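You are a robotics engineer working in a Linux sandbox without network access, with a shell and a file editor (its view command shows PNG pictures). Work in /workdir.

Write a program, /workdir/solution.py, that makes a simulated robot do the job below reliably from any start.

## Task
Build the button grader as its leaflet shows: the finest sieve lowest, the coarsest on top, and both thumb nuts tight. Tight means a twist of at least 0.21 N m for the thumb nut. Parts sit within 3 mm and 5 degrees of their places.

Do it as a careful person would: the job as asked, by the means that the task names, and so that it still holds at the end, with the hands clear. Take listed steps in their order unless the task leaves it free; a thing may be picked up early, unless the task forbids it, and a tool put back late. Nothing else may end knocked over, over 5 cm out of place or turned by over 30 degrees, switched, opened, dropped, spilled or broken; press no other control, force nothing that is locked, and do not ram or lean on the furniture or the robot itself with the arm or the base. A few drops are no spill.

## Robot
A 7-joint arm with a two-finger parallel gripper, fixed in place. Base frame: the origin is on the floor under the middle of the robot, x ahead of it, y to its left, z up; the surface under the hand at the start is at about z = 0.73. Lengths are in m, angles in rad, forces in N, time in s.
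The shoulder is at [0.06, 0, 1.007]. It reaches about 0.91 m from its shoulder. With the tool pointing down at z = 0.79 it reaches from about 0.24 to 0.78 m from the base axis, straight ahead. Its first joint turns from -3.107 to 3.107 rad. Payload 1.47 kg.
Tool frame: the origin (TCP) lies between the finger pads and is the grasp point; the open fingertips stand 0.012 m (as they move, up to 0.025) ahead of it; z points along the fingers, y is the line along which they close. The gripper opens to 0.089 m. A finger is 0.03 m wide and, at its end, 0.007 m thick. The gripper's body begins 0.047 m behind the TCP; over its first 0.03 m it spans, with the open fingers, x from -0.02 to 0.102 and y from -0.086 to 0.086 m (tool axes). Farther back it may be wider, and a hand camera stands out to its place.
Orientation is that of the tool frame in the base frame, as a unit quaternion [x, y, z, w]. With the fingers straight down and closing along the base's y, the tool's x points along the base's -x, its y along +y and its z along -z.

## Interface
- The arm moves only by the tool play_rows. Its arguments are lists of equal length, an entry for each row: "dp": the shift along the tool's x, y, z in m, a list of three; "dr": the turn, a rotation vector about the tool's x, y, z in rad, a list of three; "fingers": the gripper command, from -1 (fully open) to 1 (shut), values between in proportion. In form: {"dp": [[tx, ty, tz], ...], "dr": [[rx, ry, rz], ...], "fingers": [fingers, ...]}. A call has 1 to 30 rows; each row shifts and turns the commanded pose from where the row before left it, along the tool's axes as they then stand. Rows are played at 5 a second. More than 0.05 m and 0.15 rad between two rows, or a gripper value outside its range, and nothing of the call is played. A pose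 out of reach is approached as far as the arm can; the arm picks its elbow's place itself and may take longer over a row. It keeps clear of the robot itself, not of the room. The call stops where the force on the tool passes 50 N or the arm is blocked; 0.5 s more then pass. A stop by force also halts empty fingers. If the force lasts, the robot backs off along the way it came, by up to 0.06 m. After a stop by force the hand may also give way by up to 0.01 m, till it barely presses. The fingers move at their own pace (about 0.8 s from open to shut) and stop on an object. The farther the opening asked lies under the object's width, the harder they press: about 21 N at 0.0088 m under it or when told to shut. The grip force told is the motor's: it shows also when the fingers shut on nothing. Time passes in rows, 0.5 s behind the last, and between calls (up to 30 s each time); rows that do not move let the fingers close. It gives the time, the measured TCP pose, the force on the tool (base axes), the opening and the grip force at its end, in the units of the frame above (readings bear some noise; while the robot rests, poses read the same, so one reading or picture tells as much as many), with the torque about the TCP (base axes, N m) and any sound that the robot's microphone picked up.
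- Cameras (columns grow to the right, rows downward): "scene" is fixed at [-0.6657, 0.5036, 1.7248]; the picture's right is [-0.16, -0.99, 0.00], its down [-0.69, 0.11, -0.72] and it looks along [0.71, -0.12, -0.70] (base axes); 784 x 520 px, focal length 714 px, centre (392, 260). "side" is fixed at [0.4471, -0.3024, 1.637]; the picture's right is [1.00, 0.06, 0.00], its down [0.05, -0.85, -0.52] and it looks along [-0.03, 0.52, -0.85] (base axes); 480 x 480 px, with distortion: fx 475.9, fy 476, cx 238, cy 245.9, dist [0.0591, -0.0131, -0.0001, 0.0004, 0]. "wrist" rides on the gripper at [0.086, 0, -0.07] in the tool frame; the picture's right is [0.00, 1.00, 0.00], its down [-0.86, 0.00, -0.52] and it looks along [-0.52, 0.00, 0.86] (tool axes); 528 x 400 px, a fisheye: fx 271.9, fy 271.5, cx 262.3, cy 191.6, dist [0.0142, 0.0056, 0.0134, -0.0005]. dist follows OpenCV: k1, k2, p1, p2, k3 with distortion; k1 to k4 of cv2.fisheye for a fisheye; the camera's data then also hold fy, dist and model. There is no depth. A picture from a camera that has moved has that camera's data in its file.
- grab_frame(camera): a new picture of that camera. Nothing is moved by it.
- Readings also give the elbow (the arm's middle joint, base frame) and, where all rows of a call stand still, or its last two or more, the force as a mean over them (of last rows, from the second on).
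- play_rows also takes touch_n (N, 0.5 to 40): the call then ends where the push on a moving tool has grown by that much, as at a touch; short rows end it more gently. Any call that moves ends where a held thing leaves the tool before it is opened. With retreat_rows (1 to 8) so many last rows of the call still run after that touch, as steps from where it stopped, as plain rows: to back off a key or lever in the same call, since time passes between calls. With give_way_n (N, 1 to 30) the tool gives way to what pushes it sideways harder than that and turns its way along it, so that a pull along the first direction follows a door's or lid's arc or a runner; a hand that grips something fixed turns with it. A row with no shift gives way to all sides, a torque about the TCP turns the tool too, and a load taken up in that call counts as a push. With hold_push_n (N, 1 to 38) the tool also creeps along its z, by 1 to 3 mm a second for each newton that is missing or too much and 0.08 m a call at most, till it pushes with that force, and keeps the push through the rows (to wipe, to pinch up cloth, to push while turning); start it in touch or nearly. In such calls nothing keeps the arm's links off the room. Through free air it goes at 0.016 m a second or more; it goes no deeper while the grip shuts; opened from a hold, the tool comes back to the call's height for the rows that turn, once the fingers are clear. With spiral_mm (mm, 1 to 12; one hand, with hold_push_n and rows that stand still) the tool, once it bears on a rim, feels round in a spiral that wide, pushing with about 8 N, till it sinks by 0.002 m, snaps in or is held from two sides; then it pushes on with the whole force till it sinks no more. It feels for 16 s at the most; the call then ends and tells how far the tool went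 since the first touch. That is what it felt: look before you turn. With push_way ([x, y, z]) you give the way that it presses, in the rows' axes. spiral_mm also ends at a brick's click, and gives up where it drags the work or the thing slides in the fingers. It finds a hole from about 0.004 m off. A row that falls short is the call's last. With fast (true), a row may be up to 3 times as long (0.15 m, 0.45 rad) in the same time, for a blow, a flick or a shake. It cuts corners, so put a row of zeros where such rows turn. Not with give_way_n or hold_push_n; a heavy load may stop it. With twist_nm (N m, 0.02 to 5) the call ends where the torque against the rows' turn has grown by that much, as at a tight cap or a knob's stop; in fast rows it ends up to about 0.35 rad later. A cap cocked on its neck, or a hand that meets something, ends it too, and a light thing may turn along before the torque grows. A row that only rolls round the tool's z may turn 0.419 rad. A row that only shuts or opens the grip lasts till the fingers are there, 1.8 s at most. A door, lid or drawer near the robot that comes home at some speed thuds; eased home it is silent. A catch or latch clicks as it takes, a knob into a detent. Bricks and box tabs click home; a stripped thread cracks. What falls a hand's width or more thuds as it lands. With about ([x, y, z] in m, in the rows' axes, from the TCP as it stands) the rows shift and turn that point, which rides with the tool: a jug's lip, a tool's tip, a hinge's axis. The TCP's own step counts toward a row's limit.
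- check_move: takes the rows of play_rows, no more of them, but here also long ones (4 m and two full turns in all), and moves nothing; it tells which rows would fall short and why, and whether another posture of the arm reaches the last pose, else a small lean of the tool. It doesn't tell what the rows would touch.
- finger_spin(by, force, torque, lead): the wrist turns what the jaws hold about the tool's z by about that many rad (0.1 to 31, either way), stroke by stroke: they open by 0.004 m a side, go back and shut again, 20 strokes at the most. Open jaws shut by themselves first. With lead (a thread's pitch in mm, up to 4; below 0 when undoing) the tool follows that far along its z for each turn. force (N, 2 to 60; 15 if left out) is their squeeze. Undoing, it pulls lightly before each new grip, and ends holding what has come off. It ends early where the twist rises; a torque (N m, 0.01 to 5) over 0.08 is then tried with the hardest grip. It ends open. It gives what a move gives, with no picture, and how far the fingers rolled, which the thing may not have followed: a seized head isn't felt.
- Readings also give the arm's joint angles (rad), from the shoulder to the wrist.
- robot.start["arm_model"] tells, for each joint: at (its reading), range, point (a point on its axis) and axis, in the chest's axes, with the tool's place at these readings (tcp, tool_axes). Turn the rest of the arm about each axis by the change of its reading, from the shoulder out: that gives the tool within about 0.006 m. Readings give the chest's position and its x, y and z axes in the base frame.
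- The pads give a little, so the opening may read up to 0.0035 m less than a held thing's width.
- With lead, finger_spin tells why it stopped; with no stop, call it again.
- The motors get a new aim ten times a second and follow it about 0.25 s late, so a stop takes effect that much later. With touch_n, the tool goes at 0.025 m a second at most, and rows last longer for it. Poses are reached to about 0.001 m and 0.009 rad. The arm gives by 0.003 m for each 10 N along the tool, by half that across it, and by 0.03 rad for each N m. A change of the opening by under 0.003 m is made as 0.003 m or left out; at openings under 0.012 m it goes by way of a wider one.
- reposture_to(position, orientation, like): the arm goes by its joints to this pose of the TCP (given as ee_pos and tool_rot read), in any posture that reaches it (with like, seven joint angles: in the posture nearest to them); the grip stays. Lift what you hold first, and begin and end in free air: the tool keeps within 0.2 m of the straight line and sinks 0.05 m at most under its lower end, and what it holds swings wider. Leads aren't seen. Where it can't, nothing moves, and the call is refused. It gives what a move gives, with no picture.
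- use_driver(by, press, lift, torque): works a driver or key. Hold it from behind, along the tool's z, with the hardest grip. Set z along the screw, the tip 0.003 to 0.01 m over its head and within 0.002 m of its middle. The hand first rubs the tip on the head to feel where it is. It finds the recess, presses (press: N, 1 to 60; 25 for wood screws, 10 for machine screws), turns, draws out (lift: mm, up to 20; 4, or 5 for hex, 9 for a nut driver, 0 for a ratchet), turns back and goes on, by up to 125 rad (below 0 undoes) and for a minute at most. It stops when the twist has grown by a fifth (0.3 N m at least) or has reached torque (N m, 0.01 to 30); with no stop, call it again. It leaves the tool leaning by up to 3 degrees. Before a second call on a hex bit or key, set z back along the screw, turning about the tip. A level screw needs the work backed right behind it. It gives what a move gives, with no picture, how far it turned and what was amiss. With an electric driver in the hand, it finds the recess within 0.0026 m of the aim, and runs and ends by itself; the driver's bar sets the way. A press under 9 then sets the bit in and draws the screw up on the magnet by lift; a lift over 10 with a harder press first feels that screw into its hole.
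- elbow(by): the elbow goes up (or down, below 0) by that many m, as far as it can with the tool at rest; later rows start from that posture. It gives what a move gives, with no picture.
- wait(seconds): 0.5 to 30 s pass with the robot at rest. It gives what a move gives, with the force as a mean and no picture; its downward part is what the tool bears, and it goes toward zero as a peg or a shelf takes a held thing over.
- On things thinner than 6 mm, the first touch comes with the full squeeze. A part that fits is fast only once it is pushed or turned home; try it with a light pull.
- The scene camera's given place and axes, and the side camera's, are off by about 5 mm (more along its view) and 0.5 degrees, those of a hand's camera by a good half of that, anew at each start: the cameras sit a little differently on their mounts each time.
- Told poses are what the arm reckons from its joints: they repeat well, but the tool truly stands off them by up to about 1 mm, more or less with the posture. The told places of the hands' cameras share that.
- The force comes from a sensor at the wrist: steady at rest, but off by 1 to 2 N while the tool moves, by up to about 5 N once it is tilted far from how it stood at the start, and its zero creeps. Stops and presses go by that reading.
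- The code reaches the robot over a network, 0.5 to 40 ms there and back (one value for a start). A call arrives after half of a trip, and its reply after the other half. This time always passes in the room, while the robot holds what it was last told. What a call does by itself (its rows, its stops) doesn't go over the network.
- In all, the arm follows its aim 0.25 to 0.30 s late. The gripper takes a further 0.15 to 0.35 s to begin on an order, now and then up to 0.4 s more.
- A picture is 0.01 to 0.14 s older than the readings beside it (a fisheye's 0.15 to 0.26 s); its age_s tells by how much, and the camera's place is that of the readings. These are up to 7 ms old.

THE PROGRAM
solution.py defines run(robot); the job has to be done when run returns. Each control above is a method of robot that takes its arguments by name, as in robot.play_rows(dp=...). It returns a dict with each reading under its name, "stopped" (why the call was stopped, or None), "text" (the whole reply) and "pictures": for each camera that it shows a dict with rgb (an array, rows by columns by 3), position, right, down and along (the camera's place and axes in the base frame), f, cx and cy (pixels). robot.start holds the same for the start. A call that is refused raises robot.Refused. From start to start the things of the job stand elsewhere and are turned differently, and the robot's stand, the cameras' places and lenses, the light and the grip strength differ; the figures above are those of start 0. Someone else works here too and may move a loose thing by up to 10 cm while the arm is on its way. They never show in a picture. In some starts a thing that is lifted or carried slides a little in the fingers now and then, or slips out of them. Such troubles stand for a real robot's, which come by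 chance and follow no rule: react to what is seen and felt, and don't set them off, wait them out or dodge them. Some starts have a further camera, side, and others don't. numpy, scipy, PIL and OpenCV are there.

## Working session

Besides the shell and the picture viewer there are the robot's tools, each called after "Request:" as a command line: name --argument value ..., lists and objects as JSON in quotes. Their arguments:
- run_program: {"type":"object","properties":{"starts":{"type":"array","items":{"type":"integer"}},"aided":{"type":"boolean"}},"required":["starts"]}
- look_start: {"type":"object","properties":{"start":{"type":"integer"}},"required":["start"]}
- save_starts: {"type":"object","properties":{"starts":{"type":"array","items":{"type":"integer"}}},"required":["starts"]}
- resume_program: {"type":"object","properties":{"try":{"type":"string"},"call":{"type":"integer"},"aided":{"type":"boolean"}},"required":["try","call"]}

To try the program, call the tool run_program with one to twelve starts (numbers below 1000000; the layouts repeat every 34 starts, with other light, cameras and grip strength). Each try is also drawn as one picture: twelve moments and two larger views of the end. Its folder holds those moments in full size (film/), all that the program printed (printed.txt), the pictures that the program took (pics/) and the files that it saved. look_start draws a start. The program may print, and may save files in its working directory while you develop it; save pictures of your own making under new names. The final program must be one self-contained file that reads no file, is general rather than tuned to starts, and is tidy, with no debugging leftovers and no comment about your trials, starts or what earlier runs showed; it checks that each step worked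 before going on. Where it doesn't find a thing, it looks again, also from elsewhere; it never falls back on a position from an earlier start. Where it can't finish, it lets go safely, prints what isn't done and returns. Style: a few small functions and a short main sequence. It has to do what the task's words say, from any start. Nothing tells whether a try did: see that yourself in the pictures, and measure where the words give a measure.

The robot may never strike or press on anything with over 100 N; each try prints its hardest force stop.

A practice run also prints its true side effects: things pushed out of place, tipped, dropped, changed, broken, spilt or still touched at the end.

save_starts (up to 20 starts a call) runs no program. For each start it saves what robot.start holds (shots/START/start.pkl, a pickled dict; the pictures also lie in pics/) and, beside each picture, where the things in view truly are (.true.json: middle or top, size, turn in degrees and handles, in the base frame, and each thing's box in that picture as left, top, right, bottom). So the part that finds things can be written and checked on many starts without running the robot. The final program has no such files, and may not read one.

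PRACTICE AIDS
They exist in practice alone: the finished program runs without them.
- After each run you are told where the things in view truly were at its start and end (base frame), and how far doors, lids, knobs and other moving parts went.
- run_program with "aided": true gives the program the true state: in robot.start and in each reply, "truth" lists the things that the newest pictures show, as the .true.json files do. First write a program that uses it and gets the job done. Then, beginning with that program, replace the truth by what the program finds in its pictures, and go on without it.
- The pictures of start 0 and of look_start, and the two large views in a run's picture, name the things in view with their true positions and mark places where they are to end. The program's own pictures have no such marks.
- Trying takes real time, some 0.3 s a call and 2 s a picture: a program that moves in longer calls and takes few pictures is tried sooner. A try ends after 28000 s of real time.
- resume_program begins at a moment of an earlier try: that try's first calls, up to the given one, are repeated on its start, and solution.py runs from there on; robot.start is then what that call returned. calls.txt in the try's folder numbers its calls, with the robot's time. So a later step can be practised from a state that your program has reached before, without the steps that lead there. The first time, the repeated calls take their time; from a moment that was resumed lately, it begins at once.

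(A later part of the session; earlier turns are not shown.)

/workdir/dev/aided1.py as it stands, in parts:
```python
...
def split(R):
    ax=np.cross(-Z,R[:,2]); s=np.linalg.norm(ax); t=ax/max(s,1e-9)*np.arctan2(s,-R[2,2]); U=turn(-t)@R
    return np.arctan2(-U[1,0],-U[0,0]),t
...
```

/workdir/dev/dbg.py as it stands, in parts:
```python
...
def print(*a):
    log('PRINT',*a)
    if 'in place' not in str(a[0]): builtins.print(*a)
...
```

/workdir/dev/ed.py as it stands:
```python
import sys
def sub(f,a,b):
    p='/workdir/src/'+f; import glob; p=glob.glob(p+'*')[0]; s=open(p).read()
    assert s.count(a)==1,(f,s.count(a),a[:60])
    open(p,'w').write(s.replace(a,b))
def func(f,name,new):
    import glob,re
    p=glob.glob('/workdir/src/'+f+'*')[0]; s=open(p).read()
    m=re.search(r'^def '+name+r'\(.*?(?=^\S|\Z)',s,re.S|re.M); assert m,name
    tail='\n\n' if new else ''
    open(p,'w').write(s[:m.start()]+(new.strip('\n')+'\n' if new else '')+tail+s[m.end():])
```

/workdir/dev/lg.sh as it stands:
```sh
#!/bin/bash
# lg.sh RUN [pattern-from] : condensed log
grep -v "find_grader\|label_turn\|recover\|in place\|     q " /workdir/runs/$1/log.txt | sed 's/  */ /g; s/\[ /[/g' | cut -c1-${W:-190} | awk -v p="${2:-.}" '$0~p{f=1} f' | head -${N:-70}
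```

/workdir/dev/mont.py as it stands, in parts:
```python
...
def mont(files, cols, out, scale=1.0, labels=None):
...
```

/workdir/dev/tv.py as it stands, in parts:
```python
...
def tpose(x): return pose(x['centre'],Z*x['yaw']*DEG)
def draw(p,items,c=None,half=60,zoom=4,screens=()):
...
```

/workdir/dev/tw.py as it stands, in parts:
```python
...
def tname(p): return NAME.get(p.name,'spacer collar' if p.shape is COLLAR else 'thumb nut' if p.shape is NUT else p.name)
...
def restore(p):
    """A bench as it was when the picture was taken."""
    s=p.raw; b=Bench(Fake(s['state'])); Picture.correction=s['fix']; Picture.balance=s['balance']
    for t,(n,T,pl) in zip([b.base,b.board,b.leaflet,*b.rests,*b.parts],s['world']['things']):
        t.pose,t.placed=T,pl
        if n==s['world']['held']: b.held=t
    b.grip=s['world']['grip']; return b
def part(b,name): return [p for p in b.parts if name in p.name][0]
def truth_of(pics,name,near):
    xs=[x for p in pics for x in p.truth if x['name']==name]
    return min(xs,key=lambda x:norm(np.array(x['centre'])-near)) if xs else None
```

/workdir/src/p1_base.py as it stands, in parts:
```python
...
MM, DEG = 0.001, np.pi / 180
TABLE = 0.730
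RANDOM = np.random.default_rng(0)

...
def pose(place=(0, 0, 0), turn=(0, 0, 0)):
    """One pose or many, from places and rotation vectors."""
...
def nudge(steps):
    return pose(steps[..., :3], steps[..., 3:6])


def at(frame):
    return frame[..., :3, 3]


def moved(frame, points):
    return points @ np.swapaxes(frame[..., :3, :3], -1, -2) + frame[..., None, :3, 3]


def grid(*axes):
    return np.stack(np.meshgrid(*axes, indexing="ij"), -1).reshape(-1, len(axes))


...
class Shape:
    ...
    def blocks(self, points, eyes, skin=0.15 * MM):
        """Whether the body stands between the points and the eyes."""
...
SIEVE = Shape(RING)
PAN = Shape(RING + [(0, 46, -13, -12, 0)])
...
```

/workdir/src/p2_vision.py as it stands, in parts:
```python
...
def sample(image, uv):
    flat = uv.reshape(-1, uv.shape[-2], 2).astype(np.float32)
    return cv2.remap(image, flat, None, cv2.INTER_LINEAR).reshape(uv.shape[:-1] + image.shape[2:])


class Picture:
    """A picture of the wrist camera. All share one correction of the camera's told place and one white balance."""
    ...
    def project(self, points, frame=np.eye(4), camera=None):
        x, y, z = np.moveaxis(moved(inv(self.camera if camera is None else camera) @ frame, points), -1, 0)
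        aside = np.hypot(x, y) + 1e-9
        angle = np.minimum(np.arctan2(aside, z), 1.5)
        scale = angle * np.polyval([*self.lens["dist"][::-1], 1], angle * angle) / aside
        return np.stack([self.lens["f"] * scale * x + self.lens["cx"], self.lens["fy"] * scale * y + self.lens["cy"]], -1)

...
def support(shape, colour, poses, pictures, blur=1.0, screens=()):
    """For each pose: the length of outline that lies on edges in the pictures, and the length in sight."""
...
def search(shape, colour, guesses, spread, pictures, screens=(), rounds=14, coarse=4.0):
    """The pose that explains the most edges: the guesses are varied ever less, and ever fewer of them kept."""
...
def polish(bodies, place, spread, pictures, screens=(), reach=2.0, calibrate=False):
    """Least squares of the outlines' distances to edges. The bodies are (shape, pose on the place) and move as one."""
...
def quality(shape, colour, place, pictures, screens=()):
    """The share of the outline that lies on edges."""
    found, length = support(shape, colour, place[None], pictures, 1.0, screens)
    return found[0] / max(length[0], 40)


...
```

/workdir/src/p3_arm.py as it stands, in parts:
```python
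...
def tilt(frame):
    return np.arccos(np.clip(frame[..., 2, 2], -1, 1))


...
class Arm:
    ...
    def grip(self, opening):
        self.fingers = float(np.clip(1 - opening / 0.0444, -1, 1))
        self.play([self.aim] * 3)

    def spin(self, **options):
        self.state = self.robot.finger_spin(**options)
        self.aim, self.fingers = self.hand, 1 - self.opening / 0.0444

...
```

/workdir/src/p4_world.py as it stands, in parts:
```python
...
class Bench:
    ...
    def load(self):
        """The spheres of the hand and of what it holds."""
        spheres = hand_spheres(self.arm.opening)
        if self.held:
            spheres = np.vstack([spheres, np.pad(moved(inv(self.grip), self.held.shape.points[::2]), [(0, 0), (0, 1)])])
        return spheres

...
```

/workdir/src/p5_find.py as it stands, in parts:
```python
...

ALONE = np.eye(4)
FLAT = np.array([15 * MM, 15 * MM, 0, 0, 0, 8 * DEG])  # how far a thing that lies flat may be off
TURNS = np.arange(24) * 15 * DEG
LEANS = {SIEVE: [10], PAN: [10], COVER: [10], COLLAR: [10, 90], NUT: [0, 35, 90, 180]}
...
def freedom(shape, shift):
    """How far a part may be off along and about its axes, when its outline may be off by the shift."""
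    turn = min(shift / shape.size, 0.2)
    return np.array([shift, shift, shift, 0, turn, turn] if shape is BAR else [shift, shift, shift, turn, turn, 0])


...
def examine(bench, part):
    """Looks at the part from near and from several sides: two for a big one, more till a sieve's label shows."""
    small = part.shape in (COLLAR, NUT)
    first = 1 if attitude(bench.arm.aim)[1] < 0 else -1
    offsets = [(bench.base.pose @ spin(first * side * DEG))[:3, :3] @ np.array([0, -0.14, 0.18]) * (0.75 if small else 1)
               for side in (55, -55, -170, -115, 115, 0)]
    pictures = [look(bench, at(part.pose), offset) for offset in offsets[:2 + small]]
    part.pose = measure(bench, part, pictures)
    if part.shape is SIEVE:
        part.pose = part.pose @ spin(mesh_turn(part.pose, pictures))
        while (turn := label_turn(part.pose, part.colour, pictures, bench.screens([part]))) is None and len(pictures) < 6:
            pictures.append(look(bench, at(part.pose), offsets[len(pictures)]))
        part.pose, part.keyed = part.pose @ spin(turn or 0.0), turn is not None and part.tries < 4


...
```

```bash
cd /workdir/dev; python - <<'E'
from ed import *
func('p2','label_turn','''
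def label_turn(place, pictures, screens):
    """The quarter turn that brings the -y axis of a sieve's pose to its white label, or None while that is unseen."""
    angle, z = grid(np.linspace(-14, 14, 9) * DEG, np.linspace(0, 7, 4) * MM).T
    patch, saturation = np.stack([0.05 * np.sin(angle), -0.05 * np.cos(angle), z], 1), np.ones(4)
    for quarter, picture in itertools.product(range(4), pictures):
        side = place @ spin(quarter * np.pi / 2)
        way, uv = at(inv(side) @ picture.camera) + 0.05 * Y, picture.project(patch, side)[None]
        seen = sample(picture.free, uv)[0] > 0.5
        for shape, where in screens:
            seen &= ~shape.blocks(moved(inv(where) @ side, patch), at(inv(where) @ picture.camera))
        if -way[1] > 0.2 * norm(way) and seen.mean() > 0.6:
            rgb = sample(picture.rgb, uv)[0, seen] * Picture.balance + 1
            saturation[quarter] = min(saturation[quarter], np.median(1 - rgb.min(1) / rgb.max(1)))
    return np.argmin(saturation) * np.pi / 2 if saturation.min() < 0.22 else None
''')
sub('p5','label_turn(part.pose, part.colour, pictures','label_turn(part.pose, pictures')
E
N=140 W=210 ./lg.sh 015_start26 "examine blue" | grep -v "^ \|survey"
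```

```text
[c74 p22 cpu36] examine blue sieve at [276.4 301.8 753. ] tilt 0.0 yaw -43.5 | err [0.4 0.8 0. ] ttilt 0 tyaw -44.0
[c81 p23 cpu37] play 5 stop: None pos [317.6 326.7 776.9] F [-0.2 -0.4 0.3] Mz 0.010 w 24.8 t 149.9 
[c82 p23 cpu37] close_on blue sieve at [276.1 301.3 754. ] tilt 0.2 yaw -43.4 | err [0.1 0.3 1. ] ttilt 0 tyaw -44.0 part-in-hand [0.1 -48.7 22.8] lean 0.0 w 5.3 hand lean 0
[c84 p24 cpu37] measure_grip blue sieve at [277.8 302.2 794.1] tilt 0.1 yaw -42.9 | err [-0.2 0.2 1.1] ttilt 0 tyaw -43.0 part-in-hand [-0.5 -47.1 23. ] lean 0.3 w 5.3
[c87 p24 cpu37] play 3 stop: row 8: TOUCH pos [288.3 309.5 776.9] F [0. -0.6 0.2] Mz 0.000 w 5.3 t 159.9 
[c90 p24 cpu37] set_down 
[c96 p26 cpu39] examine blue sieve at [247.5 333.1 753. ] tilt 0.0 yaw -104.5 | err [0.5 0.1 0. ] ttilt 0 tyaw -104.0
[c100 p27 cpu40] close_on TROUBLE it has moved
[c100 p27 cpu40] PRINT blue sieve: it has moved
[c108 p29 cpu41] examine TROUBLE it isn't where it was seen
[c108 p29 cpu41] PRINT blue sieve: it isn't where it was seen; looking again
[c123 p34 cpu54] examine blue sieve at [313.4 344.1 753. ] tilt 0.0 yaw -104.0 | err [0.4 1.1 0. ] ttilt 0 tyaw -104.0
[c130 p35 cpu54] play 5 stop: None pos [355.5 319.6 776.3] F [0. -0.4 0.1] Mz 0.010 w 24.8 t 241.4 
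[c131 p35 cpu54] close_on blue sieve at [313.4 344.1 754. ] tilt 0.1 yaw -104.3 | err [0.4 1.1 1. ] ttilt 0 tyaw -104.0 part-in-hand [0.8 -48.7 22.3] lean 0.0 w 5.3 hand lean 0
[c133 p36 cpu55] measure_grip blue sieve at [314.2 342.7 793.7] tilt 0.7 yaw -107.8 | err [0.2 -0.3 0.7] ttilt 0 tyaw -107.0 part-in-hand [0.3 -46.8 22.3] lean 0.6 w 5.3
[c136 p37 cpu55] measure_grip blue sieve at [406.3 194.3 810.7] tilt 0.4 yaw -44.2 | err [0.3 0.3 0.7] ttilt 0 tyaw -45.0 part-in-hand [0.2 -46.4 22.2] lean 0.5 w 5.3
[c139 p38 cpu56] measure_grip blue sieve at [494. 281.7 810.4] tilt 0.4 yaw -48.6 | err [0. 0.7 1.4] ttilt 0 tyaw -45.0 part-in-hand [0.2 -46.7 22.4] lean 0.4 w 5.3
[c143 p38 cpu57] play 3 stop: row 6: TOUCH pos [533.7 309.7 813.7] F [-0.1 -0.4 0.8] Mz -0.010 w 5.3 t 259.2 
[c143 p38 cpu57] lower 
[c147 p39 cpu58] confirm blue sieve True off [0.5 0. 0.5 0.4 0.1 -0.2] at [495.5 282.8 790.5] tilt 0.4 yaw -45.1 | err [0.5 0.8 0.5] ttilt 0 tyaw -42.0
[c166 p45 cpu61] examine green sieve at [643.8 170.7 753. ] tilt 0.0 yaw -45.0 | err [0.8 0.7 0. ] ttilt 0 tyaw -45.0
[c173 p46 cpu61] play 5 stop: None pos [668.2 212.2 775.8] F [0. -0.5 0.4] Mz 0.010 w 24.8 t 305.9 
[c174 p46 cpu61] close_on green sieve at [643.3 170.5 753.9] tilt 0.1 yaw -45.3 | err [0.3 0.5 0.9] ttilt 0 tyaw -45.0 part-in-hand [-0.5 48.7 21.9] lean 0.0 w 5.3 hand lean 0
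[c176 p47 cpu62] measure_grip green sieve at [643.7 172.2 794.1] tilt 0.4 yaw -45.8 | err [-0.3 0.2 1.1] ttilt 0 tyaw -45.0 part-in-hand [-0.4 47.2 21.5] lean 0.5 w 5.3
[c179 p48 cpu63] measure_grip green sieve at [407.4 195.7 830.7] tilt 0.4 yaw -43.7 | err [0.4 -0.3 1.7] ttilt 1 tyaw -42.0 part-in-hand [0.3 46.7 21.5] lean 0.4 w 5.3
[c182 p49 cpu64] measure_grip green sieve at [495.5 283.4 830.1] tilt 0.4 yaw -43.9 | err [-0.5 0.4 1.1] ttilt 0 tyaw -44.0 part-in-hand [-0.1 47.4 22.3] lean 0.7 w 5.3
[c185 p49 cpu65] play 3 stop: row 6: TOUCH pos [520.6 323.2 834.1] F [0.4 -0.4 1. ] Mz 0.010 w 5.3 t 324.9 
[c185 p49 cpu65] lower 
[c189 p50 cpu67] confirm green sieve True off [-0.5 0.9 0.9 0.2 0. -0.3] at [495.3 283.5 811.9] tilt 0.2 yaw -45.2 | err [0.3 -0.5 0.9] ttilt 0 tyaw -45.0
[c207 p56 cpu69] examine yellow sieve at [286.5 527.1 753. ] tilt 0.0 yaw -44.8 | err [0.5 0.1 0. ] ttilt 0 tyaw -45.0
[c214 p57 cpu70] play 5 stop: None pos [237.4 526.4 775.7] F [0.2 -0.4 0.4] Mz 0.010 w 24.8 t 368.6 
[c215 p57 cpu70] close_on yellow sieve at [286.2 527.2 754.4] tilt 0.3 yaw -44.8 | err [0.2 0.2 1.4] ttilt 0 tyaw -45.0 part-in-hand [0.6 48.7 21.6] lean 0.0 w 5.5 hand lean 0
[c217 p58 cpu70] measure_grip yellow sieve at [290.8 523.4 794.5] tilt 4.4 yaw -43.9 | err [5.8 -2.6 16.5] ttilt 1 tyaw -44.0 part-in-hand [-3. 53. 21.2] lean 4.3 w 5.5
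[c220 p59 cpu70] measure_grip TROUBLE it sits askew in the fingers
[c220 p59 cpu70] PRINT yellow sieve: it sits askew in the fingers
[c223 p59 cpu71] play 3 stop: row 5: TOUCH pos [637.9 150.8 790.9] F [-0.2 -0.2 1.3] Mz 0.000 w 2.5 t 383.5 
[c226 p59 cpu71] set_down 
[c232 p61 cpu73] examine yellow sieve at [642.6 101.1 753. ] tilt 0.0 yaw -131.3 | err [0.6 0.1 0. ] ttilt 0 tyaw -131.0
[c239 p62 cpu73] play 5 stop: None pos [668.1 61.2 775.6] F [0.2 0. 0.4] Mz 0.020 w 24.8 t 410.7 
[c240 p62 cpu73] close_on yellow sieve at [642. 102.2 753.4] tilt 0.4 yaw -131.6 | err [0. 1.2 0.4] ttilt 0 tyaw -131.0 part-in-hand [1. -48.7 22.1] lean 0.0 w 5.5 hand lean 0
[c242 p63 cpu74] measure_grip yellow sieve at [641.2 100.6 793. ] tilt 0.6 yaw -130.6 | err [-0.8 0.6 -0. ] ttilt 0 tyaw -130.0 part-in-hand [-0.8 -48.3 22.6] lean 0.8 w 5.5
[c245 p64 cpu74] measure_grip yellow sieve at [407.4 195. 854.2] tilt 0.5 yaw -43.7 | err [0.4 0. 1.2] ttilt 1 tyaw -45.0 part-in-hand [-0.8 -47.3 21.5] lean 0.2 w 5.5
[c248 p65 cpu76] measure_grip yellow sieve at [495.5 283.4 852.1] tilt 0.5 yaw -46.0 | err [0.5 0.4 1.1] ttilt 0 tyaw -46.0 part-in-hand [-0.2 -46.6 21.2] lean 0.5 w 5.5
[c250 p65 cpu76] play 3 stop: row 6: TOUCH pos [536. 305.2 854.6] F [0. 0. 0.8] Mz 0.000 w 5.5 t 428.1 
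[c250 p65 cpu76] lower 
[c254 p66 cpu78] confirm yellow sieve True off [0.3 -0.5 0.4 -0. 0.2 -0.1] at [494.8 282.5 832.4] tilt 0.2 yaw -45.0 | err [-0.2 0.5 0.4] ttilt 0 tyaw -45.0
[c260 p68 cpu80] examine orange sieve at [498.3 36. 753. ] tilt 0.0 yaw -78.9 | err [0.3 1. 0. ] ttilt 0 tyaw -79.0
[c267 p69 cpu80] play 5 stop: None pos [514.7 81. 776.4] F [0.1 -0.1 0.6] Mz 0.010 w 24.8 t 454.4 
[c268 p69 cpu80] close_on orange sieve at [498. 35.2 754.6] tilt 0.1 yaw -79.0 | err [0. 0.2 1.6] ttilt 0 tyaw -79.0 part-in-hand [-0.9 48.7 21.9] lean 0.0 w 5.3 hand lean 0
[c270 p70 cpu81] measure_grip orange sieve at [499.1 36.6 793.1] tilt 0.6 yaw -78.5 | err [0.1 -0.4 1.1] ttilt 0 tyaw -78.0 part-in-hand [-0.1 47.4 22.6] lean 0.7 w 5.3
[c273 p71 cpu81] measure_grip orange sieve at [407.8 196.5 870.7] tilt 3.2 yaw -45.9 | err [0.8 1.5 3.7] ttilt 1 tyaw -42.0 part-in-hand [1.1 45.6 25.1] lean 2.5 w 4.7
[c276 p72 cpu82] measure_grip orange sieve at [495.6 282.1 871.3] tilt 1.7 yaw -41.4 | err [0.6 1.1 2.3] ttilt 2 tyaw -41.0 part-in-hand [0.6 45.8 26.5] lean 0.9 w 4.7
[c278 p72 cpu83] play 3 stop: row 5: TOUCH pos [484.6 327.9 881.7] F [0.3 -0.2 1. ] Mz 0.010 w 4.7 t 471.4 
[c279 p72 cpu83] play 6 stop: row 3: TOUCH pos [484.7 328.2 881.7] F [0.2 -0.2 0.9] Mz 0.010 w 4.7 t 472.6 
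[c280 p72 cpu83] play 10 stop: None pos [485.6 329.1 881.6] F [-2.6 -1.1 10.1] Mz -0.010 w 4.7 t 473.7 
[c285 p72 cpu83] play 3 stop: row 5: TOUCH pos [485.4 328.2 881.7] F [0.4 0.3 0.8] Mz 0.010 w 4.7 t 479.5 
[c286 p72 cpu83] play 6 stop: row 3: TOUCH pos [485.5 328.3 881.7] F [0. -0.3 1.1] Mz 0.010 w 4.7 t 480.6 
[c287 p72 cpu83] play 10 stop: None pos [486.6 329.3 881.4] F [-2.2 -1.3 9.7] Mz 0.000 w 4.7 t 481.7 
[c292 p72 cpu83] play 3 stop: row 5: TOUCH pos [483.2 327.5 881.6] F [0.3 0. 1. ] Mz 0.000 w 4.7 t 487.5 
[c293 p72 cpu83] play 6 stop: row 3: TOUCH pos [483.5 328.5 881.8] F [0.1 -0.2 1.3] Mz 0.000 w 4.7 t 488.6 
[c294 p72 cpu83] play 10 stop: None pos [484.3 329.5 881.7] F [-2.3 -1. 10. ] Mz -0.010 w 4.7 t 489.8 
[c298 p72 cpu83] play 3 stop: row 5: TOUCH pos [484.3 329. 881.9] F [0.1 -0.2 0.9] Mz 0.000 w 4.7 t 494.5 
[c302 p72 cpu83] play 3 stop: row 5: TOUCH pos [483.7 326.9 881.6] F [0. -0.2 0.7] Mz 0.010 w 4.7 t 499.0 
[c303 p72 cpu83] play 6 stop: row 3: TOUCH pos [483.9 327.2 881.6] F [0.4 -0.1 0.6] Mz 0.010 w 4.7 t 500.2 
[c304 p72 cpu83] play 10 stop: row 3: TOUCH pos [484.6 328.5 881.6] F [0.3 -0.3 1.3] Mz 0.000 w 4.7 t 501.7 
[c307 p72 cpu83] play 3 stop: row 5: TOUCH pos [483.6 329.2 881.7] F [-0.1 -0.1 1.2] Mz 0.000 w 4.7 t 505.2 
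[c308 p72 cpu83] play 6 stop: row 3: TOUCH pos [483.7 329. 881.6] F [-0.1 -0.1 1.1] Mz -0.010 w 4.7 t 506.4 
[c309 p72 cpu83] play 10 stop: None pos [484.4 329.8 881.5] F [-1.6 -0.9 9.2] Mz -0.010 w 4.7 t 507.6 
[c312 p72 cpu83] play 3 stop: row 5: TOUCH pos [485.2 327. 881.6] F [0.1 0.2 0.8] Mz 0.000 w 4.7 t 511.4 
[c313 p72 cpu83] play 6 stop: row 3: TOUCH pos [485.7 327.7 881.6] F [0. -0.1 1. ] Mz 0.000 w 4.7 t 512.5 
[c314 p72 cpu83] play 10 stop: None pos [486.3 328.9 881.4] F [-2.6 -0.8 9.6] Mz -0.020 w 4.7 t 513.7 
[c317 p72 cpu83] play 3 stop: row 5: TOUCH pos [486.8 328.3 881.8] F [-0.1 -0.2 0.7] Mz 0.010 w 4.7 t 517.5 
[c318 p72 cpu83] play 6 stop: row 3: TOUCH pos [487.1 328.6 881.8] F [-0.4 -0.6 1.1] Mz -0.020 w 4.7 t 518.6 
[c319 p72 cpu83] play 10 stop: None pos [487.9 330.2 881.5] F [-2.4 -1.2 9.4] Mz -0.030 w 4.7 t 519.8 
[c322 p72 cpu83] play 3 stop: row 3: TOUCH pos [481.7 326.8 887.8] F [0.1 -0.1 0.4] Mz 0.010 w 4.7 t 523.1 
[c325 p72 cpu83] play 3 stop: row 5: TOUCH pos [485.7 330.8 881.6] F [-0.4 -0.3 0.7] Mz 0.000 w 4.7 t 526.5 
[c326 p72 cpu83] play 6 stop: row 3: TOUCH pos [485.2 330.7 881.5] F [-0.2 -0.3 1.1] Mz -0.010 w 4.7 t 527.6 
[c327 p72 cpu83] play 10 stop: None pos [485.6 331.8 881.5] F [-2.1 -1. 8.2] Mz -0.020 w 4.7 t 528.8 
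[c333 p72 cpu83] play 3 stop: row 4: TOUCH pos [483. 324.9 886.5] F [-0.2 0.2 0.1] Mz 0.010 w 4.7 t 535.1 
[c336 p72 cpu83] play 3 stop: row 3: TOUCH pos [482.1 329.5 887.5] F [0.2 -0.4 -0.3] Mz 0.000 w 4.7 t 538.1 
[c339 p72 cpu83] play 3 stop: row 3: TOUCH pos [485.7 326.2 887.5] F [-0.1 -0.1 0.4] Mz 0.010 w 4.7 t 541.3 
[c340 p72 cpu83] lower TROUBLE it doesn't go onto its seat
[c340 p72 cpu83] PRINT orange sieve: it doesn't go onto its seat
[c343 p72 cpu84] play 3 stop: row 8: TOUCH pos [617.3 164.4 782. ] F [0.2 0.1 0.9] Mz 0.010 w 4.7 t 550.1 
[c346 p72 cpu84] set_down 
[c364 p78 cpu86] examine orange sieve at [629.9 119.6 753. ] tilt 0.0 yaw -41.4 | err [0.9 0.6 0. ] ttilt 0 tyaw -42.0
[c371 p79 cpu87] play 5 stop: None pos [632.9 69.9 775. ] F [-0.1 0.2 0.2] Mz 0.000 w 24.8 t 590.7 
[c372 p79 cpu87] close_on orange sieve at [629.4 118.6 753.7] tilt 0.2 yaw -41.3 | err [0.4 -0.4 0.7] ttilt 0 tyaw -42.0 part-in-hand [-0.4 -48.7 21.4] lean 0.0 w 5.5 hand lean 0
[c374 p80 cpu87] measure_grip orange sieve at [629.5 117. 794.3] tilt 0.5 yaw -41.4 | err [-0.5 -0. 1.3] ttilt 0 tyaw -42.0 part-in-hand [-0.7 -47.5 21.3] lean 0.4 w 5.5
[c377 p81 cpu88] measure_grip orange sieve at [406.5 192.1 873.2] tilt 0.3 yaw -46.9 | err [-0.5 0.1 1.2] ttilt 0 tyaw -47.0 part-in-hand [-1. -47.3 21.5] lean 0.5 w 5.5
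[c380 p82 cpu89] measure_grip orange sieve at [498.8 280.6 871.4] tilt 1.8 yaw -45.5 | err [1.8 -2.4 4.4] ttilt 1 tyaw -46.0 part-in-hand [0.4 -45.2 23.5] lean 1.8 w 5.3
[c384 p82 cpu89] play 3 stop: row 4: TOUCH pos [496.6 236.9 880.5] F [-0.4 0.2 0.9] Mz 0.000 w 5.3 t 607.1 
[c390 p82 cpu89] play 3 stop: row 4: TOUCH pos [497.5 237.8 882.1] F [-0.4 -0.1 -0.1] Mz 0.010 w 5.3 t 613.3 
[c394 p82 cpu89] play 3 stop: row 4: TOUCH pos [495.3 237.1 880.4] F [0. 0.3 0.5] Mz 0.000 w 5.3 t 617.4 
[c399 p82 cpu89] play 3 stop: row 4: TOUCH pos [496.7 238. 880.6] F [-0.3 -0.5 0. ] Mz 0.020 w 5.5 t 622.7 
[c402 p82 cpu90] play 3 stop: row 4: TOUCH pos [495.5 236.4 880.4] F [-0.1 0. 1. ] Mz 0.000 w 5.3 t 626.1 
[c405 p82 cpu90] play 3 stop: row 4: TOUCH pos [496.2 238.7 880.4] F [-0.7 -0.1 0.5] Mz 0.000 w 5.3 t 629.5 
[c411 p82 cpu90] play 3 stop: row 4: TOUCH pos [496.9 236.4 880.4] F [0.2 0. 0.9] Mz 0.000 w 5.3 t 635.7 
[c415 p82 cpu90] play 3 stop: row 4: TOUCH pos [499.2 238. 880.1] F [-0.1 0.1 1. ] Mz 0.010 w 5.3 t 640.0 
[c418 p82 cpu90] play 3 stop: row 2: TOUCH pos [493.6 236.7 886.3] F [-0.1 0. -0.3] Mz -0.010 w 5.3 t 643.3 
[c424 p82 cpu90] play 3 stop: row 3: TOUCH pos [497.5 239.9 883.9] F [-0.2 0.3 -0.3] Mz 0.000 w 5.5 t 649.2 
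[c429 p82 cpu90] play 3 stop: row 4: TOUCH pos [494.9 234.8 880.3] F [-0.1 0. 0.3] Mz 0.000 w 5.3 t 654.4 
[c435 p82 cpu90] play 3 stop: row 4: TOUCH pos [495.6 239.3 882.3] F [-0.1 -0.2 0. ] Mz -0.010 w 5.5 t 660.6 
[c438 p82 cpu90] play 3 stop: row 4: TOUCH pos [497.3 234.9 880.2] F [-0.2 0.4 0.4] Mz 0.000 w 5.5 t 663.9 
[c439 p82 cpu90] lower TROUBLE it doesn't go onto its seat
[c439 p82 cpu90] PRINT orange sieve: it doesn't go onto its seat
[c442 p82 cpu90] play 3 stop: row 8: TOUCH pos [607.3 53.9 780.2] F [-0.6 0.3 0.3] Mz 0.000 w 5.3 t 671.9 
[c445 p82 cpu90] set_down 
[c463 p88 cpu92] examine orange sieve at [606.6 102. 753. ] tilt 0.0 yaw -47.5 | err [0.6 1. 0. ] ttilt 0 tyaw -48.0
[c470 p89 cpu93] play 5 stop: None pos [591.2 55.2 776.3] F [-0.2 0.3 0.4] Mz 0.010 w 24.8 t 709.0 
[c471 p89 cpu93] close_on orange sieve at [606.4 101.4 753.6] tilt 0.2 yaw -47.5 | err [0.4 0.4 0.6] ttilt 0 tyaw -48.0 part-in-hand [0.5 -48.7 22.6] lean 0.0 w 5.3 hand lean 0
[c473 p90 cpu93] measure_grip orange sieve at [605.6 100.2 793.9] tilt 0.4 yaw -47.0 | err [-0.4 0.2 0.9] ttilt 0 tyaw -47.0 part-in-hand [-0.4 -47.5 21.7] lean 0.6 w 5.3
[c476 p91 cpu94] measure_grip orange sieve at [406.4 195.2 873. ] tilt 0.2 yaw -45.2 | err [-0.6 0.2 1. ] ttilt 0 tyaw -45.0 part-in-hand [-0.6 -47.4 22.1] lean 0.6 w 5.3
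[c479 p92 cpu94] measure_grip orange sieve at [495.2 285.9 871.1] tilt 0.4 yaw -44.6 | err [-0.8 1.9 -0.9] ttilt 1 tyaw -45.0 part-in-hand [-1.4 -48.9 24.4] lean 1.1 w 5.3
[c482 p92 cpu95] play 3 stop: row 4: TOUCH pos [484. 236.1 883.2] F [-0.4 0. 0.8] Mz -0.010 w 5.3 t 723.9 
[c487 p92 cpu95] play 3 stop: row 4: TOUCH pos [484.8 235.5 883.2] F [-0.6 0. 0.8] Mz 0.000 w 5.3 t 729.2 
[c491 p92 cpu95] play 3 stop: row 4: TOUCH pos [482.2 236. 883.4] F [-0.4 -0.3 0.8] Mz 0.000 w 5.3 t 733.5 
[c494 p92 cpu95] play 3 stop: row 4: TOUCH pos [484. 237. 882.9] F [-0.4 0.3 0.7] Mz 0.000 w 5.3 t 737.0 
[c497 p92 cpu95] play 3 stop: row 4: TOUCH pos [482.1 234.9 883.7] F [0. 0. 1.] Mz 0.000 w 5.3 t 740.4 
[c500 p92 cpu95] play 3 stop: row 6: TOUCH pos [482.8 237.5 876.6] F [-0.2 0.2 0.9] Mz -0.010 w 5.3 t 744.5 
[c500 p92 cpu95] lower 
[c504 p93 cpu96] confirm orange sieve True off [0.4 0.1 0.9 0.3 0.1 0. ] at [495.7 282.8 853.9] tilt 0.3 yaw -45.1 | err [0.7 -0.2 0.9] ttilt 0 tyaw -45.0
[c511 p95 cpu98] examine red sieve at [405. 426.7 753. ] tilt 0.0 yaw -37.8 | err [1. 0.7 0. ] ttilt 0 tyaw -38.0
[c518 p96 cpu98] play 5 stop: None pos [386.5 471.4 775.1] F [-0.2 0.2 0.6] Mz 0.000 w 24.8 t 773.4 
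[c519 p96 cpu98] close_on red sieve at [404.6 426.2 753.7] tilt 0.1 yaw -37.7 | err [0.6 0.2 0.7] ttilt 0 tyaw -38.0 part-in-hand [-0.4 48.7 21.4] lean 0.0 w 5.3 hand lean 0
[c521 p97 cpu99] measure_grip red sieve at [404.9 427.6 794. ] tilt 0.5 yaw -37.7 | err [-0.1 -0.4 1. ] ttilt 0 tyaw -37.0 part-in-hand [-0.2 47.2 21.1] lean 0.6 w 5.3
[c524 p98 cpu99] measure_grip red sieve at [406.3 194.7 894.2] tilt 0.4 yaw -43.8 | err [0.3 -0.3 1.2] ttilt 0 tyaw -45.0 part-in-hand [-0.1 47.4 21.5] lean 0.4 w 5.3
[c527 p99 cpu100] measure_grip red sieve at [494.2 284.6 894.8] tilt 0.2 yaw -45.8 | err [0.2 -0.4 0.8] ttilt 0 tyaw -46.0 part-in-hand [0.2 47.3 20.9] lean 0.4 w 5.3
```

```bash
cd /workdir/dev; cat > r2.py <<'E'
from tw import *
P=load('015_start26'); ims=[]
for k in (58,59,71,72,82,92):
    p=P[k-1]; b=restore(p); x=truth_of([p],tname(b.held),at(p.hand)); T=tpose(x)
    print(k,p.tag,b.held.name,'true in hand',at(inv(p.hand)@T)/MM,'tilt',x.get('tilt'),'prior',at(inv(b.grip))/MM,'w',p.raw['state']['width'])
    ims.append(draw(p,[(SIEVE,T)],zoom=1))
mont(ims,3,'a.png')
for run in ['012_start0','012_start1','015_start26','015_start14']:
    P=load(run)
    for i,p in enumerate(P):
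        if p.tag in('pick','put_on'):
            if 'world' not in p.raw: continue
            b=restore(p); x=truth_of([p],tname(b.held),at(p.hand))
            if x is None: continue
            d=at(inv(p.hand)@tpose(x))/MM-at(inv(b.grip))/MM
            if norm(d)>2.6: print(run,i,p.tag,b.held.name,d,x.get('tilt'),'w %.1f'%(p.raw['state']['width']/MM))
E
python r2.py
```

```text
58 pick yellow sieve true in hand [-0.39 47.14 37.7 ] tilt 1 prior [ 0.57 48.7  21.62] w 0.0055
59 put_on yellow sieve true in hand [-13.21  38.1   54.77] tilt 26 prior [-2.98 53.02 21.22] w 0.0027
71 put_on orange sieve true in hand [-0.13 46.81 28.72] tilt 1 prior [-0.08 47.36 22.62] w 0.0047
72 put_on orange sieve true in hand [-0.2  46.63 28.82] tilt 2 prior [ 1.08 45.56 25.08] w 0.0047
82 put_on orange sieve true in hand [ -1.38 -47.65  27.88] tilt 1 prior [ -0.99 -47.3   21.49] w 0.0053
92 put_on orange sieve true in hand [ -0.17 -47.18  23.48] tilt 1 prior [ -0.6  -47.41  22.1 ] w 0.0053
012_start0 70 put_on yellow sieve [-0.27  0.31  7.46] 0 w 5.5
012_start0 100 pick red sieve [-2.1  -1.89  0.59] 0 w 5.3
012_start0 108 put_on cover [-0.46 -1.23 -2.32] 0 w 31.2
015_start26 57 pick yellow sieve [-0.95 -1.56 16.08] 1 w 5.5
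015_start26 58 put_on yellow sieve [-10.24 -14.92  33.56] 26 w 2.7
015_start26 70 put_on orange sieve [-0.05 -0.55  6.09] 1 w 4.7
015_start26 71 put_on orange sieve [-1.28  1.07  3.75] 2 w 4.7
015_start26 81 put_on orange sieve [-0.4  -0.35  6.4 ] 1 w 5.3
015_start14 25 pick blue sieve [-2.23  1.36  0.52] 0 w 5.6
015_start14 30 pick blue sieve [-1.78  1.93  0.99] 0 w 5.6
```

```bash
cd /workdir/dev; cat > r3.py <<'E'
from tw import *
import collections
def fit(b,p,grip,mode):
    part,hand=b.held,p.hand; shape=part.shape
    spread=freedom(shape,2*MM)
    if mode==0:
        found=search(shape,part.colour,[hand@inv(grip)],spread*[1,1,.5,.5,.5,.3],[p],(),9,2.0)
        return polish([(shape,ALONE)],found,spread*[1,1,.1,.3,.3,.3],[p])
    slides=hand@pose(np.outer(np.arange(-2,19,1.5)*MM,Z))@inv(grip)
    found=search(shape,part.colour,slides,spread*([.5,.5,.5,.3,.3,.3] if mode==1 else [.3,.3,.3,.2,.2,.2] if mode==2 else [1,1,.5,.5,.5,.3]),[p],(),9,2.0)
    return polish([(shape,ALONE)],found,spread*[1,1,.3,.3,.3,.3],[p])
E=collections.defaultdict(list)
for run in ['012_start0','012_start1','015_start26','015_start14']:
    P=load(run)
    for i,p in enumerate(P):
        if p.tag in('pick','put_on') and 'world' in p.raw:
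            b=restore(p); x=truth_of([p],tname(b.held),at(p.hand))
            if x is None or (x.get('tilt') or 0)>10: continue
            for mode in (0,1,2,3):
                for s in (0,7):
                    g=inv(pose([0,0,-s*MM])@inv(b.grip))
                    T=fit(b,p,g,mode); e=p.hand[:3,:3].T@(at(T)-x['centre'])/MM
                    E[b.held.name.split()[-1],mode,s].append([*e,tilt(T)/DEG-(x.get('tilt') or 0)])
                    if mode==1 and norm(e)>2.7: print(run,i,b.held.name,s,e,'%.2f'%quality(b.held.shape,b.held.colour,T,[p]))
for k in sorted(E):
    a=np.array(E[k]); print(k,len(a),'mean',a.mean(0),'sd',a.std(0),'max',abs(a).max(0))
E
time python r3.py
```

```text
012_start0 123 right collar 7 [ 0.86 -0.14 -2.82] 0.46
012_start0 157 right thumb nut 0 [-2.06  0.82  1.79] 0.50
012_start0 157 right thumb nut 7 [-2.18  1.    1.95] 0.52
012_start1 66 clamp bar 7 [-0.16  0.61 -2.83] 0.56
012_start1 111 left collar 0 [-2.04 -0.49  5.31] 0.31
012_start1 111 left collar 7 [-2.19 -0.46  5.54] 0.32
012_start1 127 right thumb nut 0 [-2.51 -0.28  1.98] 0.43
012_start1 134 left thumb nut 0 [-3.2  -0.88  2.86] 0.42
012_start1 134 left thumb nut 7 [-2.86 -0.83  2.49] 0.42
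015_start26 91 orange sieve 7 [-1.21 -1.93  1.56] 0.43
('bar', 0, 0) 14 mean [-0.09  0.14 -0.82  0.61] sd [0.43 0.79 0.8  5.74] max [ 0.8   1.74  2.12 14.87]
('bar', 0, 7) 14 mean [-0.31  0.15 -4.3   1.78] sd [0.38 0.86 0.88 5.55] max [ 1.01  2.51  5.77 14.94]
('bar', 1, 0) 14 mean [-0.12  0.13 -0.93  0.57] sd [0.41 0.79 0.84 5.75] max [ 0.77  1.77  1.93 14.87]
('bar', 1, 7) 14 mean [-0.13  0.16 -0.98  0.59] sd [0.4  0.8  0.98 5.8 ] max [ 0.78  1.74  2.83 14.86]
('bar', 2, 0) 14 mean [-0.12  0.14 -0.92  0.57] sd [0.41 0.79 1.01 5.76] max [ 0.77  1.68  2.14 14.84]
('bar', 2, 7) 14 mean [-0.14  0.14 -0.97  0.58] sd [0.42 0.8  0.94 5.76] max [ 0.84  1.73  2.42 14.86]
('bar', 3, 0) 14 mean [-0.12  0.15 -0.96  0.66] sd [0.41 0.78 1.11 5.7 ] max [ 0.77  1.67  2.47 14.84]
('bar', 3, 7) 14 mean [-0.12  0.14 -0.85  0.57] sd [0.42 0.79 0.81 5.75] max [ 0.78  1.75  1.98 14.86]
('collar', 0, 0) 13 mean [ 0.16 -0.12 -1.11  0.71] sd [0.39 0.44 0.56 0.71] max [0.79 0.73 2.29 2.  ]
('collar', 0, 7) 13 mean [ 2.9  -0.3  -5.81  3.3 ] sd [3.86 1.01 2.09 2.79] max [ 9.45  3.03 10.49  9.9 ]
('collar', 1, 0) 13 mean [-0.02 -0.18 -0.57  2.37] sd [0.76 0.46 1.77 4.8 ] max [ 2.04  0.84  5.31 18.85]
('collar', 1, 7) 13 mean [ 0.03 -0.18 -0.63  2.28] sd [0.78 0.5  1.89 4.8 ] max [ 2.19  1.07  5.54 18.76]
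('collar', 2, 0) 13 mean [ 0.03 -0.13 -0.63  2.17] sd [0.82 0.4  1.96 4.69] max [ 2.41  0.81  5.94 18.2 ]
('collar', 2, 7) 13 mean [ 0.08 -0.13 -0.69  2.14] sd [0.76 0.41 1.87 4.73] max [ 2.12  0.77  5.52 18.34]
('collar', 3, 0) 13 mean [ 0.19 -0.19 -1.15  0.95] sd [0.75 0.44 0.71 0.98] max [1.69 0.88 2.77 2.76]
('collar', 3, 7) 13 mean [ 0.22 -0.16 -1.2   1.09] sd [0.5  0.45 0.52 0.74] max [1.53 0.95 2.38 2.88]
('cover', 0, 0) 12 mean [ 0.19 -0.09 -0.4   0.4 ] sd [0.24 0.47 0.35 0.11] max [0.67 0.9  0.97 0.63]
('cover', 0, 7) 12 mean [ 1.46  0.01 -3.69  2.35] sd [1.06 0.65 2.37 1.17] max [3.64 1.32 8.04 4.29]
('cover', 1, 0) 12 mean [ 0.15 -0.09 -0.32  0.33] sd [0.25 0.46 0.33 0.12] max [0.59 0.9  1.   0.53]
('cover', 1, 7) 12 mean [ 0.16 -0.09 -0.31  0.37] sd [0.26 0.47 0.32 0.11] max [0.62 0.91 0.9  0.6 ]
('cover', 2, 0) 12 mean [ 0.16 -0.08 -0.29  0.37] sd [0.24 0.46 0.32 0.16] max [0.58 0.89 0.95 0.63]
('cover', 2, 7) 12 mean [ 0.16 -0.09 -0.32  0.38] sd [0.26 0.47 0.31 0.11] max [0.64 0.93 0.96 0.66]
('cover', 3, 0) 12 mean [ 0.15 -0.08 -0.31  0.39] sd [0.25 0.46 0.33 0.19] max [0.58 0.89 1.01 0.75]
('cover', 3, 7) 12 mean [ 0.16 -0.08 -0.33  0.35] sd [0.25 0.46 0.32 0.14] max [0.65 0.92 1.   0.62]
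('nut', 0, 0) 7 mean [-1.52 -0.15  1.43  2.49] sd [0.81 0.59 0.72 0.79] max [2.97 0.96 2.63 3.79]
('nut', 0, 7) 7 mean [ 2.59 -0.05 -3.14  3.31] sd [0.89 0.64 1.49 2.79] max [4.06 1.18 6.65 6.7 ]
('nut', 1, 0) 7 mean [-1.77 -0.22  1.67  2.33] sd [0.81 0.53 0.58 1.23] max [3.2  0.88 2.86 5.06]
('nut', 1, 7) 7 mean [-1.64 -0.17  1.58  1.49] sd [0.68 0.58 0.47 0.43] max [2.86 1.   2.49 2.06]
('nut', 2, 0) 7 mean [-1.74 -0.22  1.69  1.49] sd [0.7  0.63 0.41 0.64] max [2.35 1.08 2.12 2.87]
('nut', 2, 7) 7 mean [-1.36 -0.15  1.28  1.37] sd [0.62 0.57 0.38 0.43] max [2.4  0.98 2.   2.06]
('nut', 3, 0) 7 mean [-1.48 -0.2   1.37  2.66] sd [0.89 0.51 0.96 1.12] max [2.74 0.83 2.34 5.04]
('nut', 3, 7) 7 mean [-1.94 -0.19  1.81  2.6 ] sd [0.99 0.57 1.04 1.38] max [3.92 1.09 3.55 4.49]
('pan', 0, 0) 12 mean [ 0.02 -0.04 -0.38 -0.35] sd [0.37 0.59 0.38 0.57] max [0.67 1.11 0.94 0.97]
('pan', 0, 7) 12 mean [ 0.75  0.77 -4.06  1.25] sd [0.44 1.22 1.17 0.91] max [1.68 2.67 5.96 3.21]
('pan', 1, 0) 12 mean [ 0.01  0.01 -0.37 -0.37] sd [0.35 0.59 0.27 0.57] max [0.66 1.15 0.91 0.86]
('pan', 1, 7) 12 mean [ 0.02  0.02 -0.4  -0.35] sd [0.36 0.59 0.29 0.55] max [0.67 1.12 0.92 0.88]
('pan', 2, 0) 12 mean [ 0.02  0.01 -0.41 -0.38] sd [0.36 0.59 0.3  0.53] max [0.67 1.18 0.93 0.9 ]
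('pan', 2, 7) 12 mean [ 0.01  0.   -0.39 -0.37] sd [0.36 0.59 0.31 0.56] max [0.65 1.18 0.89 0.85]
('pan', 3, 0) 12 mean [ 0.03 -0.05 -0.39 -0.36] sd [0.37 0.6  0.36 0.57] max [0.69 1.14 0.95 0.89]
('pan', 3, 7) 12 mean [ 0.03  0.04 -0.43 -0.38] sd [0.35 0.57 0.25 0.53] max [0.64 1.12 0.84 0.86]
('sieve', 0, 0) 86 mean [-0.11  0.18 -1.2   0.25] sd [0.56 0.63 2.07 0.57] max [ 1.66  3.47 18.48  3.  ]
('sieve', 0, 7) 86 mean [ 1.08 -0.04 -5.82  1.9 ] sd [0.77 2.07 2.5  0.87] max [ 3.97  4.47 22.68  3.31]
('sieve', 1, 0) 86 mean [-0.13  0.12 -0.84  0.17] sd [0.49 0.49 0.61 0.46] max [1.73 1.74 2.36 1.14]
('sieve', 1, 7) 86 mean [-0.13  0.12 -0.85  0.19] sd [0.49 0.51 0.57 0.46] max [1.33 1.93 2.46 0.97]
('sieve', 2, 0) 86 mean [-0.13  0.15 -0.85  0.17] sd [0.48 0.51 0.59 0.47] max [1.3  1.73 2.66 0.94]
('sieve', 2, 7) 86 mean [-0.12  0.12 -0.86  0.18] sd [0.51 0.5  0.73 0.47] max [1.66 1.46 5.31 1.01]
('sieve', 3, 0) 86 mean [-0.14  0.15 -0.8   0.23] sd [0.49 0.53 0.59 0.47] max [1.87 1.53 2.16 1.24]
('sieve', 3, 7) 86 mean [-0.13  0.08 -0.85  0.22] sd [0.51 0.58 0.7  0.44] max [1.9  3.   2.97 1.04]
real	2m7.592s
user	2m6.305s
sys	0m1.796s
```

```bash
cd /workdir/dev; python - <<'E'
from ed import *
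func('p2','search','''
def search(shape, colour, guesses, spread, pictures, screens=(), rounds=14, coarse=4.0, offset=ALONE):
    """The place that explains the most edges, with the shape at the offset on it. Ever fewer guesses are varied ever less."""
    def scores(places, blur):
        found, length = support(shape, colour, places @ offset, pictures, blur, screens)
        return found - 0.2 * length

    places = np.array(guesses)
    if len(places) > 300:
        score = np.concatenate([scores(batch, coarse) for batch in np.array_split(places, len(places) // 300)])
        places = places[np.argsort(-score)[:150]]
    for done in np.linspace(0, 1, rounds):
        blur = float(max(1, 2 ** round(np.log2(coarse) * (1 - 1.3 * done))))
        steps = RANDOM.normal(size=(len(places), max(200 // len(places), 6), 6)) * spread * 0.08 ** done
        steps[:, 0] = 0
        trials = places[:, None] @ nudge(steps * RANDOM.uniform(0.3, 1, steps.shape[:2] + (1,)))
        score = scores(trials.reshape(-1, 4, 4), blur).reshape(len(places), -1)
        kept = np.argsort(-score.max(1))[:max(2, int(len(places) * 0.8))]
        places = trials[kept, score.argmax(1)[kept]]
    return places[0]
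''')
sub('p5','ALONE = np.eye(4)\n','')
sub('p1','TABLE = 0.730\n','ALONE = np.eye(4)\nTABLE = 0.730\n')
E
cat > r3.py <<'E'
from tw import *
import collections
PADS=pose(0.018*Z)
def fit(b,p,grip,mode):
    part,hand=b.held,p.hand; shape=part.shape
    big=shape.size>0.03
    spread=np.array([1.5*MM*big,MM,MM,.5*DEG,1.5*DEG,.5*DEG])*[1,1,1,1,1,1] if mode==0 else np.array([1.5*MM if big else .3*MM,.7*MM,MM,.3*DEG,DEG,.3*DEG])
    offset=inv(grip@PADS)
    slides=hand@PADS@pose(np.outer(np.arange(-2,19,1.5)*MM,Z))
    found=search(shape,part.colour,slides,spread,[p],(),9,2.0,offset)
    return polish([(shape,offset)],found,spread/2,[p])@offset
E=collections.defaultdict(list)
for run in ['012_start0','012_start1','015_start26','015_start14']:
    P=load(run); first={}
    for i,p in enumerate(P):
        if p.tag in('pick','put_on') and 'world' in p.raw:
            b=restore(p); x=truth_of([p],tname(b.held),at(p.hand))
            if p.tag=='pick': g0=b.grip
            if x is None or (x.get('tilt') or 0)>10: continue
            for mode in (0,1):
                for s in (0,7):
                    g=inv(pose([0,0,-s*MM])@inv(g0))
                    if b.held.shape in(SIEVE,PAN): g=inv(pose([0,-1.4*MM*np.sign(inv(g0)[1,3]),0])@inv(g))
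                    T=fit(b,p,g,mode); e=p.hand[:3,:3].T@(at(T)-x['centre'])/MM
                    E[b.held.name.split()[-1],mode,s].append([*e,tilt(T)/DEG-(x.get('tilt') or 0)])
                    if mode==0 and norm(e)>2.5: print(run,i,b.held.name,s,e,'%.2f'%quality(b.held.shape,b.held.colour,T,[p]))
for k in sorted(E):
    a=np.array(E[k]); print(k,len(a),'mean',a.mean(0),'sd',a.std(0),'max',abs(a).max(0))
E
time python r3.py
```

```text
012_start1 111 left collar 0 [-1.96 -0.36  6.03] 0.29
012_start1 111 left collar 7 [-1.35 -0.45  4.9 ] 0.32
015_start26 91 orange sieve 7 [-1.33 -1.92  1.28] 0.44
('bar', 0, 0) 14 mean [-0.08  0.2  -0.55  1.35] sd [0.4  0.85 0.94 5.22] max [ 0.78  1.77  2.22 15.1 ]
('bar', 0, 7) 14 mean [-0.1   0.2  -0.64  1.31] sd [0.42 0.84 0.96 5.24] max [ 0.8   1.73  2.06 14.51]
('bar', 1, 0) 14 mean [-0.13  0.2  -0.94  1.2 ] sd [0.4  0.86 0.99 5.25] max [ 0.77  1.76  2.27 14.98]
('bar', 1, 7) 14 mean [-0.12  0.19 -0.83  1.18] sd [0.43 0.83 0.9  5.18] max [ 0.79  1.73  1.98 14.63]
('collar', 0, 0) 13 mean [-0.2  -0.17 -0.32  1.65] sd [0.67 0.4  1.94 3.88] max [ 1.96  0.72  6.03 14.96]
('collar', 0, 7) 13 mean [-0.06 -0.17 -0.51  1.74] sd [0.53 0.43 1.67 4.36] max [ 1.35  0.79  4.9  16.6 ]
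('collar', 1, 0) 13 mean [-0.04 -0.15 -0.5   1.56] sd [0.68 0.42 1.85 4.09] max [ 1.76  0.75  5.61 15.58]
('collar', 1, 7) 13 mean [ 0.05 -0.17 -0.62  1.69] sd [0.54 0.45 1.63 4.29] max [ 1.19  0.85  4.75 16.4 ]
('cover', 0, 0) 12 mean [ 0.14 -0.09 -0.32  0.51] sd [0.26 0.45 0.38 0.51] max [0.6  0.88 1.28 2.06]
('cover', 0, 7) 12 mean [ 0.12 -0.1  -0.34  0.53] sd [0.28 0.52 0.38 0.31] max [0.63 0.95 1.23 1.35]
('cover', 1, 0) 12 mean [ 0.16 -0.09 -0.31  0.38] sd [0.24 0.48 0.32 0.16] max [0.58 0.91 0.94 0.65]
('cover', 1, 7) 12 mean [ 0.16 -0.07 -0.3   0.4 ] sd [0.25 0.47 0.32 0.14] max [0.62 0.95 0.94 0.55]
('nut', 0, 0) 7 mean [ 0.19 -0.11 -0.25  0.37] sd [0.35 0.51 0.27 0.84] max [0.95 0.87 0.72 1.39]
('nut', 0, 7) 7 mean [ 0.13 -0.15 -0.25  0.95] sd [0.47 0.52 0.3  0.7 ] max [1.02 0.86 0.87 2.15]
('nut', 1, 0) 7 mean [-0.36 -0.25  0.25  0.63] sd [0.44 0.56 0.47 0.75] max [1.02 0.91 0.73 1.37]
('nut', 1, 7) 7 mean [-0.3  -0.21  0.24  0.38] sd [0.48 0.57 0.46 0.74] max [0.96 0.86 0.78 1.23]
('pan', 0, 0) 12 mean [ 0.02  0.01 -0.38 -0.37] sd [0.37 0.58 0.3  0.59] max [0.63 1.16 0.85 0.96]
('pan', 0, 7) 12 mean [-0.   -0.07 -0.36 -0.38] sd [0.41 0.62 0.39 0.53] max [0.65 1.16 0.94 0.86]
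('pan', 1, 0) 12 mean [ 0.03 -0.01 -0.43 -0.39] sd [0.37 0.61 0.34 0.47] max [0.64 1.19 0.86 0.83]
('pan', 1, 7) 12 mean [ 0.01  0.01 -0.37 -0.41] sd [0.34 0.61 0.28 0.58] max [0.6  1.26 0.78 0.92]
('sieve', 0, 0) 86 mean [-0.11  0.08 -0.91  0.23] sd [0.47 0.49 0.56 0.42] max [1.16 1.64 2.3  0.94]
('sieve', 0, 7) 86 mean [-0.13  0.09 -0.86  0.19] sd [0.49 0.49 0.59 0.47] max [1.33 1.92 2.32 1.02]
('sieve', 1, 0) 86 mean [-0.12  0.1  -0.89  0.21] sd [0.46 0.45 0.59 0.41] max [1.37 1.43 2.54 0.94]
('sieve', 1, 7) 86 mean [-0.1   0.08 -0.96  0.18] sd [0.48 0.46 0.57 0.4 ] max [1.23 1.42 2.67 0.95]
real	1m6.016s
user	1m4.895s
sys	0m1.560s
```

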